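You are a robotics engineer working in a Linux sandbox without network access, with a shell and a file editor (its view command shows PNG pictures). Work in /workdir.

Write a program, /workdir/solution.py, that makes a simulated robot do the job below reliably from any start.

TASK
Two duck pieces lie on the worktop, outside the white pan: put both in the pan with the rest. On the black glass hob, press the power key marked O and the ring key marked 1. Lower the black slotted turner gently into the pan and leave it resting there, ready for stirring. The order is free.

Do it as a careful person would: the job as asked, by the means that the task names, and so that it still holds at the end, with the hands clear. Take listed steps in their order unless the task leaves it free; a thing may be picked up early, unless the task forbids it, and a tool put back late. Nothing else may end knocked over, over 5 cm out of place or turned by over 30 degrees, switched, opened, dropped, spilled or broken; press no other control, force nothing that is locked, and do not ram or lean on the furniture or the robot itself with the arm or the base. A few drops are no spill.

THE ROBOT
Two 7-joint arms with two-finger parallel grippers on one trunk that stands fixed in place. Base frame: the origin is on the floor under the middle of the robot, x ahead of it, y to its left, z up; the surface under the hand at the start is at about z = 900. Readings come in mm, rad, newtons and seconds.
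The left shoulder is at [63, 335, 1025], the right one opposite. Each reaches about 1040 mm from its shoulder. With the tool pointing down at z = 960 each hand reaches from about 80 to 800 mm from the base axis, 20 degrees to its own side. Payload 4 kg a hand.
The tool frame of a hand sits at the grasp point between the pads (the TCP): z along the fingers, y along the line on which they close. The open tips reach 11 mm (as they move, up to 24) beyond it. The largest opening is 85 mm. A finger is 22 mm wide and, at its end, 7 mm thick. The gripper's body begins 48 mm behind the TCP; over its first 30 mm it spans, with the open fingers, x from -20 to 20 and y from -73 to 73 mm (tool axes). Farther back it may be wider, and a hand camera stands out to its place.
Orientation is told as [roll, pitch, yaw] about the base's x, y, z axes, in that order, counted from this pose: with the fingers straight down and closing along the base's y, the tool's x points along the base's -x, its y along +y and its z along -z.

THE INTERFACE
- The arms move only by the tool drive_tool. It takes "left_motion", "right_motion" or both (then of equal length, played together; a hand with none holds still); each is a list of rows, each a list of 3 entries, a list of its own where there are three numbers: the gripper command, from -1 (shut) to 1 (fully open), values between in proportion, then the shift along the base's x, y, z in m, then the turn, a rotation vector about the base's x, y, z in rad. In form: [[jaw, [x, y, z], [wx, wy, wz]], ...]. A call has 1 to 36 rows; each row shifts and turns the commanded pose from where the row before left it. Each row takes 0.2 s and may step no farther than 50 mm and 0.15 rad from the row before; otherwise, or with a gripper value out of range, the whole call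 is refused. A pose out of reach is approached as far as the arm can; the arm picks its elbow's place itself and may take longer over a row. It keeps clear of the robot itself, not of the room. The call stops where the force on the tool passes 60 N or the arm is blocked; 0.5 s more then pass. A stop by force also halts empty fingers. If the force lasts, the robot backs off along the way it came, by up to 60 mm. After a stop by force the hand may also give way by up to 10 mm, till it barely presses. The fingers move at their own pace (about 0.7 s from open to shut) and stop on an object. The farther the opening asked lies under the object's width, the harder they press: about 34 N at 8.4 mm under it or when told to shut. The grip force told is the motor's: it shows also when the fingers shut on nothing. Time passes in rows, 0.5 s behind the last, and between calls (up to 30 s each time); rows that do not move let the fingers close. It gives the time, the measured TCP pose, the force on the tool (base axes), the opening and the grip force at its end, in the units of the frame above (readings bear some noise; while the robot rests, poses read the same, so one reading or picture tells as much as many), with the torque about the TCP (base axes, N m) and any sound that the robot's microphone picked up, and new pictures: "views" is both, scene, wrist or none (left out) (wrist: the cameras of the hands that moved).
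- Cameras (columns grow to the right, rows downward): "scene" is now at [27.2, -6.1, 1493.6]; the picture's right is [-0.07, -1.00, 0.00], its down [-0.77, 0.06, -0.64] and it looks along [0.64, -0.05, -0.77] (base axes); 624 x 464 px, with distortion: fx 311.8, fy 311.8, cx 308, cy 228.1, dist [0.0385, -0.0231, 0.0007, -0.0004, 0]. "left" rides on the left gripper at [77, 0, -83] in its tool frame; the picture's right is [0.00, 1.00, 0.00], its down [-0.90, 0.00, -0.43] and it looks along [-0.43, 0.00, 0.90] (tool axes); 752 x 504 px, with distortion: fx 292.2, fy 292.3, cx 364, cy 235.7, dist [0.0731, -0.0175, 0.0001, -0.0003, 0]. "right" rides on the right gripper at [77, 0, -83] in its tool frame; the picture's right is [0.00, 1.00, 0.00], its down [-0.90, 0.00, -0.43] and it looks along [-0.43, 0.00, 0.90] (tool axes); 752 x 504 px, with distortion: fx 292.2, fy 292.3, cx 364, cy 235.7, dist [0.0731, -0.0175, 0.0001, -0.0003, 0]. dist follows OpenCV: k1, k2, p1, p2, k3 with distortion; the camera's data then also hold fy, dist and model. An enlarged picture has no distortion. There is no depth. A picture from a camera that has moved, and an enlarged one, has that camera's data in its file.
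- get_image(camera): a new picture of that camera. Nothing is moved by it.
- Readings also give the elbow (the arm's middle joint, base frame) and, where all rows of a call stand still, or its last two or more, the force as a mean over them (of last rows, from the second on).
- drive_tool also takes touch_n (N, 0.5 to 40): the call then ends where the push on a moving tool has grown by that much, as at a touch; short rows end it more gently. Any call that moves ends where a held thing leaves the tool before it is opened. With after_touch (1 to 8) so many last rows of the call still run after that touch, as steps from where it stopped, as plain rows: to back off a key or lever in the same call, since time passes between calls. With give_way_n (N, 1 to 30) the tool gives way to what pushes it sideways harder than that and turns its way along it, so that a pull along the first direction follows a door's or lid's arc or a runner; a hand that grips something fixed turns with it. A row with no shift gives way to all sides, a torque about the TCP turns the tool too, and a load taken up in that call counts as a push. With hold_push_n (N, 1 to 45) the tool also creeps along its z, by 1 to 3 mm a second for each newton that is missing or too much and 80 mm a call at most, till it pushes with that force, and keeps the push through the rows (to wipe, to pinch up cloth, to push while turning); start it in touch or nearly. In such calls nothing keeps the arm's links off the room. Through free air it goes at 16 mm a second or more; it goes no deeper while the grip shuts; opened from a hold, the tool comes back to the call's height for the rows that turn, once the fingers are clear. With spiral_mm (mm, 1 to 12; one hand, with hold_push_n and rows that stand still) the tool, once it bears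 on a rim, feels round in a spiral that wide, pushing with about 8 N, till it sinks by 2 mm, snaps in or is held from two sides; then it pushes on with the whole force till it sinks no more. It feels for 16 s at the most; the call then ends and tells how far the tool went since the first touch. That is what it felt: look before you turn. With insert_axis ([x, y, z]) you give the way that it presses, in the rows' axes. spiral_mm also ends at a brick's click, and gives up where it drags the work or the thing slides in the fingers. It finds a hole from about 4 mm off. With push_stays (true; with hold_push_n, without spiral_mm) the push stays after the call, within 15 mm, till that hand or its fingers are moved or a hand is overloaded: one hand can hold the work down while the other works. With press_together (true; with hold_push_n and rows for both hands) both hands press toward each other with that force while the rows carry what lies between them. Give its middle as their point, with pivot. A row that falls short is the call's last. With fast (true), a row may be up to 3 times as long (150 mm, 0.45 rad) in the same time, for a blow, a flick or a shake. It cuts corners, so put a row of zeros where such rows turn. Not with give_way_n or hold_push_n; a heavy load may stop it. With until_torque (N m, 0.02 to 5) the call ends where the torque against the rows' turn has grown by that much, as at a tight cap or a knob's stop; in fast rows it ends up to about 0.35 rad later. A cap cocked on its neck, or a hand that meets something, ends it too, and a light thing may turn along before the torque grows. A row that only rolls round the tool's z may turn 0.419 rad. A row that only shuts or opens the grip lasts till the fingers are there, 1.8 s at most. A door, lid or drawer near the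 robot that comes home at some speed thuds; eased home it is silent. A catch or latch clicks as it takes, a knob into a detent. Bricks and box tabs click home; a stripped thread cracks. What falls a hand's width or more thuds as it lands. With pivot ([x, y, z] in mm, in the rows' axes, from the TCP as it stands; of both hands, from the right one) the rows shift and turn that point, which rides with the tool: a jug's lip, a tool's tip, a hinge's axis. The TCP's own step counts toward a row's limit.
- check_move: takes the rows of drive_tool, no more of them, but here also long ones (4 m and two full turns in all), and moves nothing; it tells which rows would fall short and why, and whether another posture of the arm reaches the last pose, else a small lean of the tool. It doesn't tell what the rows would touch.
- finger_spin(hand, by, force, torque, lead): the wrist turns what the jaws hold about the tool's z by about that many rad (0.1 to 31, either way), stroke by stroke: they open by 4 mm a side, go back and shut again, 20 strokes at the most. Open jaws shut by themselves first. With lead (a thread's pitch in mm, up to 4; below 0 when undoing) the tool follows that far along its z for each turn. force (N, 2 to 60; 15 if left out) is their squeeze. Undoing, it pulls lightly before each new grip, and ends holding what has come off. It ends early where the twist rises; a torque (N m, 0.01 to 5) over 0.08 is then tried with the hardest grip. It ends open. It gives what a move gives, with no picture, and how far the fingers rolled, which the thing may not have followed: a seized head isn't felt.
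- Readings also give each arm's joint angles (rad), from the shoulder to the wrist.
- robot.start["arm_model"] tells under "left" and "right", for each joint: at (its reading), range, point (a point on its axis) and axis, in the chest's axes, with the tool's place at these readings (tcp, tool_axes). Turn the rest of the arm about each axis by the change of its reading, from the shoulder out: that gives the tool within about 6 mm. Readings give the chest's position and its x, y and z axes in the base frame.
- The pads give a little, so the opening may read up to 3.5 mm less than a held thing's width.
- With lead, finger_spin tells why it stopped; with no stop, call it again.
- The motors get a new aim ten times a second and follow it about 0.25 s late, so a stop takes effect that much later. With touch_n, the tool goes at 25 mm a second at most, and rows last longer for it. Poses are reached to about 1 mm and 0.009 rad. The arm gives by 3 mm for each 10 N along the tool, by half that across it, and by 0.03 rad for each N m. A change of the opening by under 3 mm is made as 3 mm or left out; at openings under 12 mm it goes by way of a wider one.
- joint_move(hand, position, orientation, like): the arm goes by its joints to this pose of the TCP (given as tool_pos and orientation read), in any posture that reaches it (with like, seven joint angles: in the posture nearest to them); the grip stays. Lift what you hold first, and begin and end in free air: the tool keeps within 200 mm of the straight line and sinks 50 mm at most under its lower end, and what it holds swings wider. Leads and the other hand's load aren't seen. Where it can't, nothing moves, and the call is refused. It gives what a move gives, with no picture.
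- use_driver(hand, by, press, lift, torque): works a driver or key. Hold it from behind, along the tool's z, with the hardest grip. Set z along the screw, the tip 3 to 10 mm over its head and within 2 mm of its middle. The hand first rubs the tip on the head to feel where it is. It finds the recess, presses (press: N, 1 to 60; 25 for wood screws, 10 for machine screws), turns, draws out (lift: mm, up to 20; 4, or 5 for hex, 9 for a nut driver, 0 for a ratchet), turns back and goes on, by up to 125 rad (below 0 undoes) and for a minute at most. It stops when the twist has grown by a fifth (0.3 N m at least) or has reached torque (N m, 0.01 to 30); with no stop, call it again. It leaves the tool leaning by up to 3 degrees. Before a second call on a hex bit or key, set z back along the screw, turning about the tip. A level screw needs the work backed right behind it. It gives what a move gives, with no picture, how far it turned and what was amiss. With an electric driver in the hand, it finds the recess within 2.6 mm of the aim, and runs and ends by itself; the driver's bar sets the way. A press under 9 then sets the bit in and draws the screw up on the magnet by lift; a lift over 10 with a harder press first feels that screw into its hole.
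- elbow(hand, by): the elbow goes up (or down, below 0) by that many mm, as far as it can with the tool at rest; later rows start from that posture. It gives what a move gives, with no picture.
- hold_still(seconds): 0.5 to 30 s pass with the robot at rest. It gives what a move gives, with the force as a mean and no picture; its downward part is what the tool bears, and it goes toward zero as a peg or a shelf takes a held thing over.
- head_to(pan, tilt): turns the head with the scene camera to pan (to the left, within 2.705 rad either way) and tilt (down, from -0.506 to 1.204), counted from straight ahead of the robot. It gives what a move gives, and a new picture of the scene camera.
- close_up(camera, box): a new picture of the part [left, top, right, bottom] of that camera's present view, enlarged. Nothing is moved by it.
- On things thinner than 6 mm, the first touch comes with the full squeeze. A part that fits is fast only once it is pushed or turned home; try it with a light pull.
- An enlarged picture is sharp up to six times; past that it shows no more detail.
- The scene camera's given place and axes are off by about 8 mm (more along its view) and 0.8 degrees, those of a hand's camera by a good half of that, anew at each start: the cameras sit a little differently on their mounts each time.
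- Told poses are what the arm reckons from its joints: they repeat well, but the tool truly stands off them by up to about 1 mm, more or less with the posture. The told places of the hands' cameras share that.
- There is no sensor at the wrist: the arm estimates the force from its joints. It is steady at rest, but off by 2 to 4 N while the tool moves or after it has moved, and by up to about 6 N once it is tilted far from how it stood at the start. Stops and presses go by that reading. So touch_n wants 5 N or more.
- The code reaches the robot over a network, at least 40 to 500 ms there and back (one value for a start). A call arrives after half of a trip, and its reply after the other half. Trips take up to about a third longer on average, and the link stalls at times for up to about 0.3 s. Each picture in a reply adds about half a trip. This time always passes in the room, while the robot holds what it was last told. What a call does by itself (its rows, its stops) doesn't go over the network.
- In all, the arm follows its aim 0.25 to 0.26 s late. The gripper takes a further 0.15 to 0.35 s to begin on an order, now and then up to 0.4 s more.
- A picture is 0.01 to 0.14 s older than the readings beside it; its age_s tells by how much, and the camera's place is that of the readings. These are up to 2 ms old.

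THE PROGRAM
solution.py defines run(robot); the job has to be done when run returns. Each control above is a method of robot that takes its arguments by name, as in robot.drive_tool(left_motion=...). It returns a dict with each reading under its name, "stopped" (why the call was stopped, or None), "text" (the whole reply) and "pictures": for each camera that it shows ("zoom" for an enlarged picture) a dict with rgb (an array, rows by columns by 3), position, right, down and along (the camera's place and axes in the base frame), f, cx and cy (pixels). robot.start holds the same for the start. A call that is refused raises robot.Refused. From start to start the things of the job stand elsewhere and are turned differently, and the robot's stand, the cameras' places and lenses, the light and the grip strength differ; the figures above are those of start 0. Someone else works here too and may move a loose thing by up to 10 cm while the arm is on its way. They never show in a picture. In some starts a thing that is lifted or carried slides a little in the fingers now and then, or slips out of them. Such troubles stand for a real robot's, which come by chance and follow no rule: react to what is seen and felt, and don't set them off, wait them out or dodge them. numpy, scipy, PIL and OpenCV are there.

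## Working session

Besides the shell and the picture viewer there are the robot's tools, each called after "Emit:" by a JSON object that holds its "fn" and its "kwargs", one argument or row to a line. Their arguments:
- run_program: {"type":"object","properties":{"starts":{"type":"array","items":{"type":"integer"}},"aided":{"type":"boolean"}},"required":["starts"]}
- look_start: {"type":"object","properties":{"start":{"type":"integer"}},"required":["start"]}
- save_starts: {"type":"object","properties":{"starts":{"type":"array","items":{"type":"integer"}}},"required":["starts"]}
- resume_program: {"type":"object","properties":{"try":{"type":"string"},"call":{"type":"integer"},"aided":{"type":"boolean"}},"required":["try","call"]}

Start 0 reads:
time: 0.0
left_tool_pos: [355.6, 123.6, 1153.1]
left_orientation: [0.0, -0.002, 0.002]
left_ft_force: [0.0, 0.0, 0.0]
left_torque: [0.0, 0.0, 0.0]
left_grip_width: 85.2
left_gripper_force: 0.1
left_joint angles: [0.572, 0.112, -0.038, 1.396, 0.005, 1.632, 2.529]
left_elbow: [102.1, 309.1, 1443.1]
right_tool_pos: [337.8, -164.5, 1231.0]
right_orientation: [0.0, 0.0, 0.0]
right_ft_force: [0.0, 0.0, 0.0]
right_torque: [0.0, 0.0, 0.0]
right_grip_width: 85.2
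right_gripper_force: 0.1
right_joint angles: [0.531, 0.058, -0.002, 1.204, 0.0, 1.88, 2.609]
right_elbow: [83.0, -321.9, 1445.0]
chest position: [-0.0, 0.1, 1024.8]
chest axes: [[1.0, 0.0, 0.0], [0.0, 1.0, 0.0], [0.0, 0.0, 1.0]]
head pan, tilt: [-0.073, 0.876]
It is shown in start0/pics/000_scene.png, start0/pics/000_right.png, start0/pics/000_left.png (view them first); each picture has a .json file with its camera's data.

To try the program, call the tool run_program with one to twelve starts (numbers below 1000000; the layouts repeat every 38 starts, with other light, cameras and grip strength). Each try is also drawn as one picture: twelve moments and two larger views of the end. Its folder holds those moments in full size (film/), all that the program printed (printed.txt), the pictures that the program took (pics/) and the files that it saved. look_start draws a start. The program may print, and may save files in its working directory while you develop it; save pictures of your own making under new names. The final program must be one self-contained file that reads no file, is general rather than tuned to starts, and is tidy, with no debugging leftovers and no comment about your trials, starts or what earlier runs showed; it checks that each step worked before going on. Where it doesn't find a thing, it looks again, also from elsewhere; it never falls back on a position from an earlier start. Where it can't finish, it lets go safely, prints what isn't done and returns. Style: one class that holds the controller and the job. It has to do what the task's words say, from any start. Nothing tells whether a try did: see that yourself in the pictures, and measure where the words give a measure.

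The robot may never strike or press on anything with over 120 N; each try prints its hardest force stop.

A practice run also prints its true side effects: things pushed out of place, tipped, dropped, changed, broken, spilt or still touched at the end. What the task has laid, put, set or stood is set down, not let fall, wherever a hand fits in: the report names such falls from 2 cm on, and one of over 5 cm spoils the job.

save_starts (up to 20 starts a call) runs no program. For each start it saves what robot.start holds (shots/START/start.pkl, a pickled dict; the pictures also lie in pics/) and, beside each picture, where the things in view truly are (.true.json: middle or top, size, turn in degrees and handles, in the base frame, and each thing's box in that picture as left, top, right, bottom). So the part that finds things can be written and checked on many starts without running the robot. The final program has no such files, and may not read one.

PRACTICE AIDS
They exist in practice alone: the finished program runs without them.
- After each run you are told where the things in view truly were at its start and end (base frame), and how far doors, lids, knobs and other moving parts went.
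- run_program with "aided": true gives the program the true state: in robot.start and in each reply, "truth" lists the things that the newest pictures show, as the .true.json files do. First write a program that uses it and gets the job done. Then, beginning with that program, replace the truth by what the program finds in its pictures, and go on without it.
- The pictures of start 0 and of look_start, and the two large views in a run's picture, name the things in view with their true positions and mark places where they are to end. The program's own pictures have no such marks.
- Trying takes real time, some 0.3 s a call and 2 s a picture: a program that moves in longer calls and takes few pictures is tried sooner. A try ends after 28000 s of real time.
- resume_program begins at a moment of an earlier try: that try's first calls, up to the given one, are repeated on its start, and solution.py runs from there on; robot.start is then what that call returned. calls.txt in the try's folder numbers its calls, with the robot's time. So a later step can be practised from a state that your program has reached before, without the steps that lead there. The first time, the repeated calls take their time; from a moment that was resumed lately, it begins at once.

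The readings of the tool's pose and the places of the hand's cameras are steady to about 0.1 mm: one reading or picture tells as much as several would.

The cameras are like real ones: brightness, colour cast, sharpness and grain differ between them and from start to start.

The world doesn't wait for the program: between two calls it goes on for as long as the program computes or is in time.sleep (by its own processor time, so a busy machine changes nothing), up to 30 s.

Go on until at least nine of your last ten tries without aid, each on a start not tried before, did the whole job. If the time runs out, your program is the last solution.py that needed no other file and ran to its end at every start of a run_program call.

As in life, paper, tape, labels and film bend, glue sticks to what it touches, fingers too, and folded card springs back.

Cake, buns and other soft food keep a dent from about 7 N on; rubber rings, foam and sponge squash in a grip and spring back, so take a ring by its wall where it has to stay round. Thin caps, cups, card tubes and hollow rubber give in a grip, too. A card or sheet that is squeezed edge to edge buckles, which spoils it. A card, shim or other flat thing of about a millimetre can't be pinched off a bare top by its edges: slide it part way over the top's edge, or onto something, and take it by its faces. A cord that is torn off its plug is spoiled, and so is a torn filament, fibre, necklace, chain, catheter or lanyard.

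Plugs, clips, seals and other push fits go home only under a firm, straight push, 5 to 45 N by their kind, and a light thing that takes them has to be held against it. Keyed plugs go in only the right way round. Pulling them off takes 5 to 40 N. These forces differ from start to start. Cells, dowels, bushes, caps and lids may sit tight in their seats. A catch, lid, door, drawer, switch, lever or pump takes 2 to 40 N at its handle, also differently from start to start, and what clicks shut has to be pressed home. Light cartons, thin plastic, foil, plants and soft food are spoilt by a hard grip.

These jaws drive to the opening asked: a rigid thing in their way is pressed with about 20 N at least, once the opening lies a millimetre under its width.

```bash
cd /workdir && ls -laR . | head -50 && cat start0/pics/*.json && nproc && free -g && python3 -c "import cv2, scipy, numpy, sys; print(cv2.__version__, scipy.__version__, numpy.__version__, sys.version)"
```

```text
.:
total 16
drwxr-xr-x  4 agent agent 4096 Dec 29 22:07 .
drwxr-xr-x 22 root  root  4096 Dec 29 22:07 ..
drwxr-xr-x  2 agent agent 4096 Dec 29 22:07 pics
drwxr-xr-x  3 agent agent 4096 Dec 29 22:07 start0

./pics:
total 8
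drwxr-xr-x 2 agent agent 4096 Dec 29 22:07 .
drwxr-xr-x 4 agent agent 4096 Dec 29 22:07 ..

./start0:
total 12
drwxr-xr-x 3 agent agent 4096 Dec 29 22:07 .
drwxr-xr-x 4 agent agent 4096 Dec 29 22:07 ..
drwxr-xr-x 2 agent agent 4096 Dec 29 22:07 pics

./start0/pics:
total 1320
drwxr-xr-x 2 agent agent   4096 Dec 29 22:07 .
drwxr-xr-x 3 agent agent   4096 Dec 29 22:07 ..
-rw-r--r-- 1 agent agent    272 Jan  1  1970 000_left.json
-rw-r--r-- 1 agent agent 456568 Jan  1  1970 000_left.png
-rw-r--r-- 1 agent agent    273 Jan  1  1970 000_right.json
-rw-r--r-- 1 agent agent 471958 Jan  1  1970 000_right.png
-rw-r--r-- 1 agent agent    274 Jan  1  1970 000_scene.json
-rw-r--r-- 1 agent agent 395750 Jan  1  1970 000_scene.png
{"position": [278.1, 123.5, 1234.7], "right": [-0.0009, 1.0, 0.0001], "down": [0.9019, 0.0008, 0.4319], "along": [0.4319, 0.0005, -0.9019], "f": 292.2, "cx": 364.0, "cy": 235.7, "fy": 292.3, "dist": [0.0731, -0.0175, 0.0001, -0.0003, 0], "model": "radial", "age_s": 0.026}{"position": [261.0, -163.4, 1314.0], "right": [-0.0005, 1.0, 0.0001], "down": [0.9027, 0.0004, 0.4301], "along": [0.4301, 0.0003, -0.9027], "f": 292.2, "cx": 364.0, "cy": 235.7, "fy": 292.3, "dist": [0.0731, -0.0175, 0.0001, -0.0003, 0], "model": "radial", "age_s": 0.045}{"position": [27.2, -6.1, 1493.6], "right": [-0.0741, -0.9973, 0.0], "down": [-0.7663, 0.0569, -0.6399], "along": [0.6382, -0.0474, -0.7685], "f": 311.8, "cx": 308.0, "cy": 228.1, "fy": 311.8, "dist": [0.0385, -0.0231, 0.0007, -0.0004, 0], "model": "radial", "age_s": 0.034}2
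               total        used        free      shared  buff/cache   available
Mem:               3           0           3           0           0           3
Swap:              0           0           0
4.12.0 1.16.1 2.3.5 3.13.15 (main, Aug  5 2026, 12:25:43) [GCC 15.3.0]
```

View /workdir/start0/pics/000_scene.png

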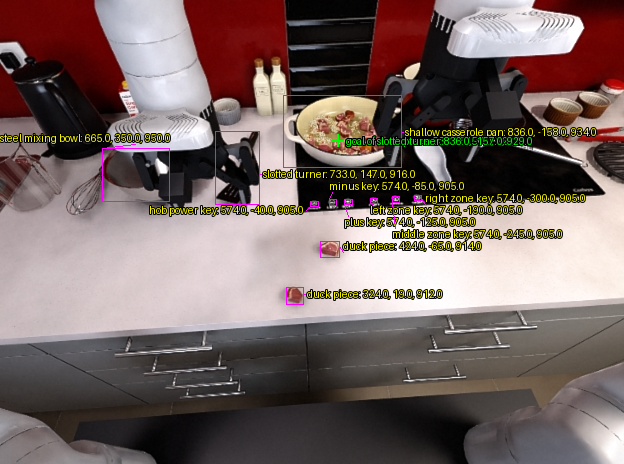

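View /workdir/start0/pics/000_right.png

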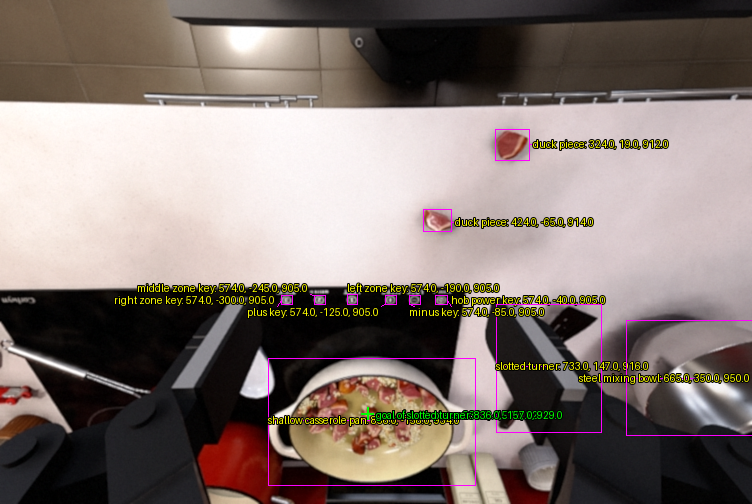

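View /workdir/start0/pics/000_left.png

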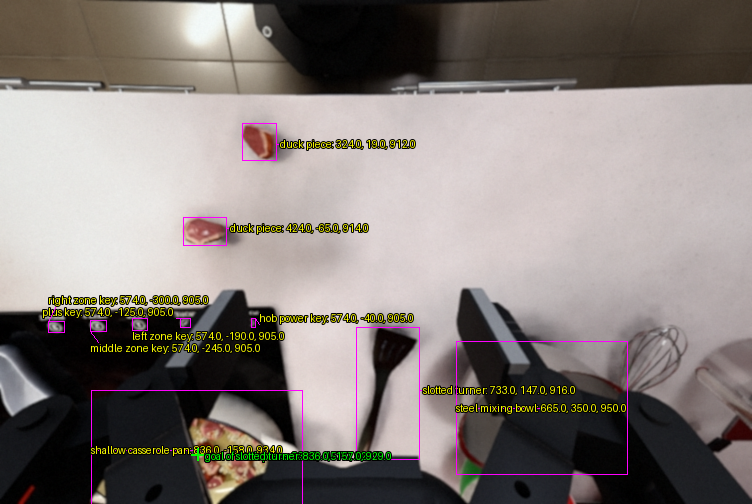

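Emit:
{"fn": "save_starts", "kwargs": {
  "starts": [0,1,2,3,4,5,6,7,8,9,10,11,12,13,14,15,16,17,18,19]
}}

```text
shots/0: start.pkl, pics/000_scene.true.json, pics/000_right.true.json, pics/000_left.true.json
shots/1: start.pkl, pics/000_scene.true.json, pics/000_right.true.json, pics/000_left.true.json
shots/2: start.pkl, pics/000_scene.true.json, pics/000_right.true.json, pics/000_left.true.json
shots/3: start.pkl, pics/000_scene.true.json, pics/000_right.true.json, pics/000_left.true.json
shots/4: start.pkl, pics/000_scene.true.json, pics/000_right.true.json, pics/000_left.true.json
shots/5: start.pkl, pics/000_scene.true.json, pics/000_right.true.json, pics/000_left.true.json
shots/6: start.pkl, pics/000_scene.true.json, pics/000_right.true.json, pics/000_left.true.json
shots/7: start.pkl, pics/000_scene.true.json, pics/000_right.true.json, pics/000_left.true.json
shots/8: start.pkl, pics/000_scene.true.json, pics/000_right.true.json, pics/000_left.true.json
shots/9: start.pkl, pics/000_scene.true.json, pics/000_right.true.json, pics/000_left.true.json
shots/10: start.pkl, pics/000_scene.true.json, pics/000_right.true.json, pics/000_left.true.json
shots/11: start.pkl, pics/000_scene.true.json, pics/000_right.true.json, pics/000_left.true.json
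shots/12: start.pkl, pics/000_scene.true.json, pics/000_right.true.json, pics/000_left.true.json
shots/13: start.pkl, pics/000_scene.true.json, pics/000_right.true.json, pics/000_left.true.json
shots/14: start.pkl, pics/000_scene.true.json, pics/000_right.true.json, pics/000_left.true.json
shots/15: start.pkl, pics/000_scene.true.json, pics/000_right.true.json, pics/000_left.true.json
shots/16: start.pkl, pics/000_scene.true.json, pics/000_right.true.json, pics/000_left.true.json
shots/17: start.pkl, pics/000_scene.true.json, pics/000_right.true.json, pics/000_left.true.json
shots/18: start.pkl, pics/000_scene.true.json, pics/000_right.true.json, pics/000_left.true.json
shots/19: start.pkl, pics/000_scene.true.json, pics/000_right.true.json, pics/000_left.true.json
```

```bash
cd /workdir && ls shots/0 shots/0/pics && cat shots/0/pics/000_scene.true.json && python3 -c "
import pickle
d=pickle.load(open('shots/0/start.pkl','rb'))
for k,v in d.items():
    if k=='pictures':
        for c,p in v.items(): print(c,{a:(b if a!='rgb' else b.shape) for a,b in p.items()})
    else: print(k,v)
"
```

```text
shots/0:
pics
start.pkl

shots/0/pics:
000_left.json
000_left.png
000_left.true.json
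000_right.json
000_right.png
000_right.true.json
000_scene.json
000_scene.png
000_scene.true.json
{"time_s": 0.0, "things": [{"name": "duck piece", "centre": [424.0, -65.0, 914.0], "size": [36.0, 30.0, 29.0], "yaw": -74.0, "tilt": 0, "foot_top_z": [900.0, 929.0], "box": [320, 241, 339, 257]}, {"name": "shallow casserole pan", "centre": [836.0, -158.0, 934.0], "size": [374.0, 305.0, 58.0], "yaw": -90.0, "tilt": 0, "foot_top_z": [905.0, 963.0], "handles": [[843.0, -337.0, 958.0], [827.0, 22.0, 958.0]], "box": [283, 95, 401, 167]}, {"name": "duck piece", "centre": [324.0, 19.0, 912.0], "size": [31.0, 39.0, 25.0], "yaw": 102.0, "tilt": 0, "foot_top_z": [900.0, 925.0], "box": [286, 287, 303, 304]}, {"name": "hob power key", "centre": [574.0, -40.0, 905.0], "handles": [[574.0, -40.0, 907.0]], "moves": "slides", "axis": [0.0, 0.0, -1.0], "now": -0.0, "shut_open": [0.0, 2.0], "box": [310, 201, 318, 206]}, {"name": "left zone key", "centre": [574.0, -190.0, 905.0], "handles": [[574.0, -190.0, 907.0]], "moves": "slides", "axis": [0.0, 0.0, -1.0], "now": -0.0, "shut_open": [0.0, 2.0], "box": [370, 198, 377, 203]}, {"name": "slotted turner", "centre": [733.0, 147.0, 916.0], "size": [336.0, 62.0, 32.0], "yaw": 170.0, "tilt": 0, "foot_top_z": [900.0, 932.0], "box": [215, 131, 259, 204]}, {"name": "minus key", "centre": [574.0, -85.0, 905.0], "handles": [[574.0, -85.0, 907.0]], "moves": "slides", "axis": [0.0, 0.0, -1.0], "now": -0.0, "shut_open": [0.0, 2.0], "box": [329, 199, 336, 205]}, {"name": "plus key", "centre": [574.0, -125.0, 905.0], "handles": [[574.0, -125.0, 907.0]], "moves": "slides", "axis": [0.0, 0.0, -1.0], "now": -0.0, "shut_open": [0.0, 2.0], "box": [344, 199, 352, 204]}, {"name": "middle zone key", "centre": [574.0, -245.0, 905.0], "handles": [[574.0, -245.0, 907.0]],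 "moves": "slides", "axis": [0.0, 0.0, -1.0], "now": -0.0, "shut_open": [0.0, 2.0], "box": [392, 196, 399, 202]}, {"name": "right zone key", "centre": [574.0, -300.0, 905.0], "handles": [[574.0, -300.0, 907.0]], "moves": "slides", "axis": [0.0, 0.0, -1.0], "now": -0.0, "shut_open": [0.0, 2.0], "box": [414, 195, 421, 200]}, {"name": "steel mixing bowl", "centre": [665.0, 350.0, 950.0], "size": [210.0, 207.0, 100.0], "yaw": -90.0, "tilt": 0, "foot_top_z": [900.0, 1000.0], "box": [102, 148, 169, 201]}]}stopped None
text time: 0.0
left_tool_pos: [355.6, 123.6, 1153.1]
left_orientation: [0.0, -0.002, 0.002]
left_ft_force: [0.0, 0.0, 0.0]
left_torque: [0.0, 0.0, 0.0]
left_grip_width: 85.2
left_gripper_force: 0.1
left_joint angles: [0.572, 0.112, -0.038, 1.396, 0.005, 1.632, 2.529]
left_elbow: [102.1, 309.1, 1443.1]
right_tool_pos: [337.8, -164.5, 1231.0]
right_orientation: [0.0, 0.0, 0.0]
right_ft_force: [0.0, 0.0, 0.0]
right_torque: [0.0, 0.0, 0.0]
right_grip_width: 85.2
right_gripper_force: 0.1
right_joint angles: [0.531, 0.058, -0.002, 1.204, 0.0, 1.88, 2.609]
right_elbow: [83.0, -321.9, 1445.0]
chest position: [-0.0, 0.1, 1024.8]
chest axes: [[1.0, 0.0, 0.0], [0.0, 1.0, 0.0], [0.0, 0.0, 1.0]]
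head pan, tilt: [-0.073, 0.876]
time 0.0
left_tool_pos [355.6, 123.6, 1153.1]
left_orientation [0.0, -0.002, 0.002]
left_ft_force [0.0, 0.0, 0.0]
left_torque [0.0, 0.0, 0.0]
left_grip_width 85.2
left_gripper_force 0.1
left_joint angles [0.572, 0.112, -0.038, 1.396, 0.005, 1.632, 2.529]
left_elbow [102.1, 309.1, 1443.1]
right_tool_pos [337.8, -164.5, 1231.0]
right_orientation [0.0, 0.0, 0.0]
right_ft_force [0.0, 0.0, 0.0]
right_torque [0.0, 0.0, 0.0]
right_grip_width 85.2
right_gripper_force 0.1
right_joint angles [0.531, 0.058, -0.002, 1.204, 0.0, 1.88, 2.609]
right_elbow [83.0, -321.9, 1445.0]
chest position [-0.0, 0.1, 1024.8]
chest axes [[1.0, 0.0, 0.0], [0.0, 1.0, 0.0], [0.0, 0.0, 1.0]]
head pan, tilt [-0.073, 0.876]
scene {'position': array([  27.2,   -6.1, 1493.6]), 'right': array([-0.0741, -0.9973,  0.    ]), 'down': array([-0.7663,  0.0569, -0.6399]), 'along': array([ 0.6382, -0.0474, -0.7685]), 'f': 311.8, 'cx': 308.0, 'cy': 228.1, 'fy': 311.8, 'dist': array([ 0.0385, -0.0231,  0.0007, -0.0004,  0.    ]), 'model': 'radial', 'age_s': 0.034, 'rgb': (464, 624, 3)}
right {'position': array([ 261. , -163.4, 1314. ]), 'right': array([-5.e-04,  1.e+00,  1.e-04]), 'down': array([9.027e-01, 4.000e-04, 4.301e-01]), 'along': array([ 4.301e-01,  3.000e-04, -9.027e-01]), 'f': 292.2, 'cx': 364.0, 'cy': 235.7, 'fy': 292.3, 'dist': array([ 0.0731, -0.0175,  0.0001, -0.0003,  0.    ]), 'model': 'radial', 'age_s': 0.045, 'rgb': (504, 752, 3)}
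left {'position': array([ 278.1,  123.5, 1234.7]), 'right': array([-9.e-04,  1.e+00,  1.e-04]), 'down': array([9.019e-01, 8.000e-04, 4.319e-01]), 'along': array([ 4.319e-01,  5.000e-04, -9.019e-01]), 'f': 292.2, 'cx': 364.0, 'cy': 235.7, 'fy': 292.3, 'dist': array([ 0.0731, -0.0175,  0.0001, -0.0003,  0.    ]), 'model': 'radial', 'age_s': 0.026, 'rgb': (504, 752, 3)}
arm_model {'left': {'at': [0.57317, 0.11188, -0.0384, 1.39626, 0.00506, 1.63258, 2.52985], 'range': [[-3.05433, 3.05433], [-2.19911, 2.19911], [-3.05433, 3.05433], [0.03491, 2.53073], [-3.05433, 3.05433], [-2.04204, 2.04204], [-3.05433, 3.05433]], 'point': [[60.0, 330.0, -128.4], [62.9, 334.5, 0.0], [86.1, 327.1, 209.1], [102.2, 309.2, 418.2], [268.9, 184.6, 431.3], [355.4, 123.9, 437.9], [355.5, 123.7, 270.4]], 'axis': [[0.0, 0.0, -1.0], [0.5422, 0.8402, 0.0], [0.0938, -0.0605, 0.9938], [0.5738, 0.819, -0.0043], [0.8175, -0.5725, 0.0627], [0.5736, 0.8191, 0.0008], [0.0011, 0.0001, -1.0]], 'slides': [False, False, False, False, False, False, False], 'tcp': [355.7, 123.7, 128.4], 'tool_axes': [[-1.0, -0.0009, -0.0011], [-0.0009, 1.0, 0.0001], [0.0011, 0.0001, -1.0]]}, 'right': {'at': [0.53075, 0.05707, -0.00157, 1.20463, -0.00052, 1.88007, 2.60962], 'range': [[-3.05433, 3.05433], [-2.19911, 2.19911], [-3.05433, 3.05433], [0.03491, 2.53073], [-3.05433, 3.05433], [-2.04204, 2.04204], [-3.05433, 3.05433]], 'point': [[60.0, -330.0, -128.4], [62.7, -334.6, 0.0], [76.3, -334.1, 210.0], [83.4, -322.5, 420.1], [251.3, -216.2, 483.5], [338.1, -164.8, 515.7], [338.0, -164.6, 348.2]], 'axis': [[0.0, 0.0, 1.0], [-0.5062, 0.8624, 0.0], [-0.0492, -0.0289, -0.9984], [-0.5076, 0.8616, 0.0001], [-0.8208, -0.4836, -0.3041], [-0.5078, 0.8615, 0.0006], [0.0005, -0.0004, 1.0]], 'slides': [False, False, False, False, False, False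, False], 'tcp': [337.9, -164.5, 206.2], 'tool_axes': [[-1.0, -0.0005, 0.0005], [-0.0005, 1.0, 0.0004], [-0.0005, 0.0004, -1.0]]}}
```

Emit:
{"fn": "save_starts", "kwargs": {
  "starts": [20,21,22,23,24,25,26,27,28,29,30,31,32,33,34,35,36,37]
}}

```text
shots/20: start.pkl, pics/000_scene.true.json, pics/000_right.true.json, pics/000_left.true.json
shots/21: start.pkl, pics/000_scene.true.json, pics/000_right.true.json, pics/000_left.true.json
shots/22: start.pkl, pics/000_scene.true.json, pics/000_right.true.json, pics/000_left.true.json
shots/23: start.pkl, pics/000_scene.true.json, pics/000_right.true.json, pics/000_left.true.json
shots/24: start.pkl, pics/000_scene.true.json, pics/000_right.true.json, pics/000_left.true.json
shots/25: start.pkl, pics/000_scene.true.json, pics/000_right.true.json, pics/000_left.true.json
shots/26: start.pkl, pics/000_scene.true.json, pics/000_right.true.json, pics/000_left.true.json
shots/27: start.pkl, pics/000_scene.true.json, pics/000_right.true.json, pics/000_left.true.json
shots/28: start.pkl, pics/000_scene.true.json, pics/000_right.true.json, pics/000_left.true.json
shots/29: start.pkl, pics/000_scene.true.json, pics/000_right.true.json, pics/000_left.true.json
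shots/30: start.pkl, pics/000_scene.true.json, pics/000_right.true.json, pics/000_left.true.json
shots/31: start.pkl, pics/000_scene.true.json, pics/000_right.true.json, pics/000_left.true.json
shots/32: start.pkl, pics/000_scene.true.json, pics/000_right.true.json, pics/000_left.true.json
shots/33: start.pkl, pics/000_scene.true.json, pics/000_right.true.json, pics/000_left.true.json
shots/34: start.pkl, pics/000_scene.true.json, pics/000_right.true.json, pics/000_left.true.json
shots/35: start.pkl, pics/000_scene.true.json, pics/000_right.true.json, pics/000_left.true.json
shots/36: start.pkl, pics/000_scene.true.json, pics/000_right.true.json, pics/000_left.true.json
shots/37: start.pkl, pics/000_scene.true.json, pics/000_right.true.json, pics/000_left.true.json
```

```bash
cd /workdir && mkdir -p dev && cat > dev/mont.py <<'E'
import pickle, numpy as np, cv2, sys
for g in range(0,20,6):
    ims=[]
    for s in range(g,g+6):
        try: d=pickle.load(open(f'shots/{s}/start.pkl','rb'))
        except: continue
        im=d['scene']['rgb'][...,::-1].copy()
        cv2.putText(im,str(s),(10,450),0,1,(0,255,0),2)
        ims.append(im)
    while len(ims)<6: ims.append(ims[0]*0)
    cv2.imwrite(f'dev/m{g}.png',np.vstack([np.hstack(ims[:3]),np.hstack(ims[3:])]))
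E
python3 dev/mont.py
```

```text
Traceback (most recent call last):
  File "/workdir/dev/mont.py", line 7, in <module>
    im=d['scene']['rgb'][...,::-1].copy()
       ~^^^^^^^^^
KeyError: 'scene'
```

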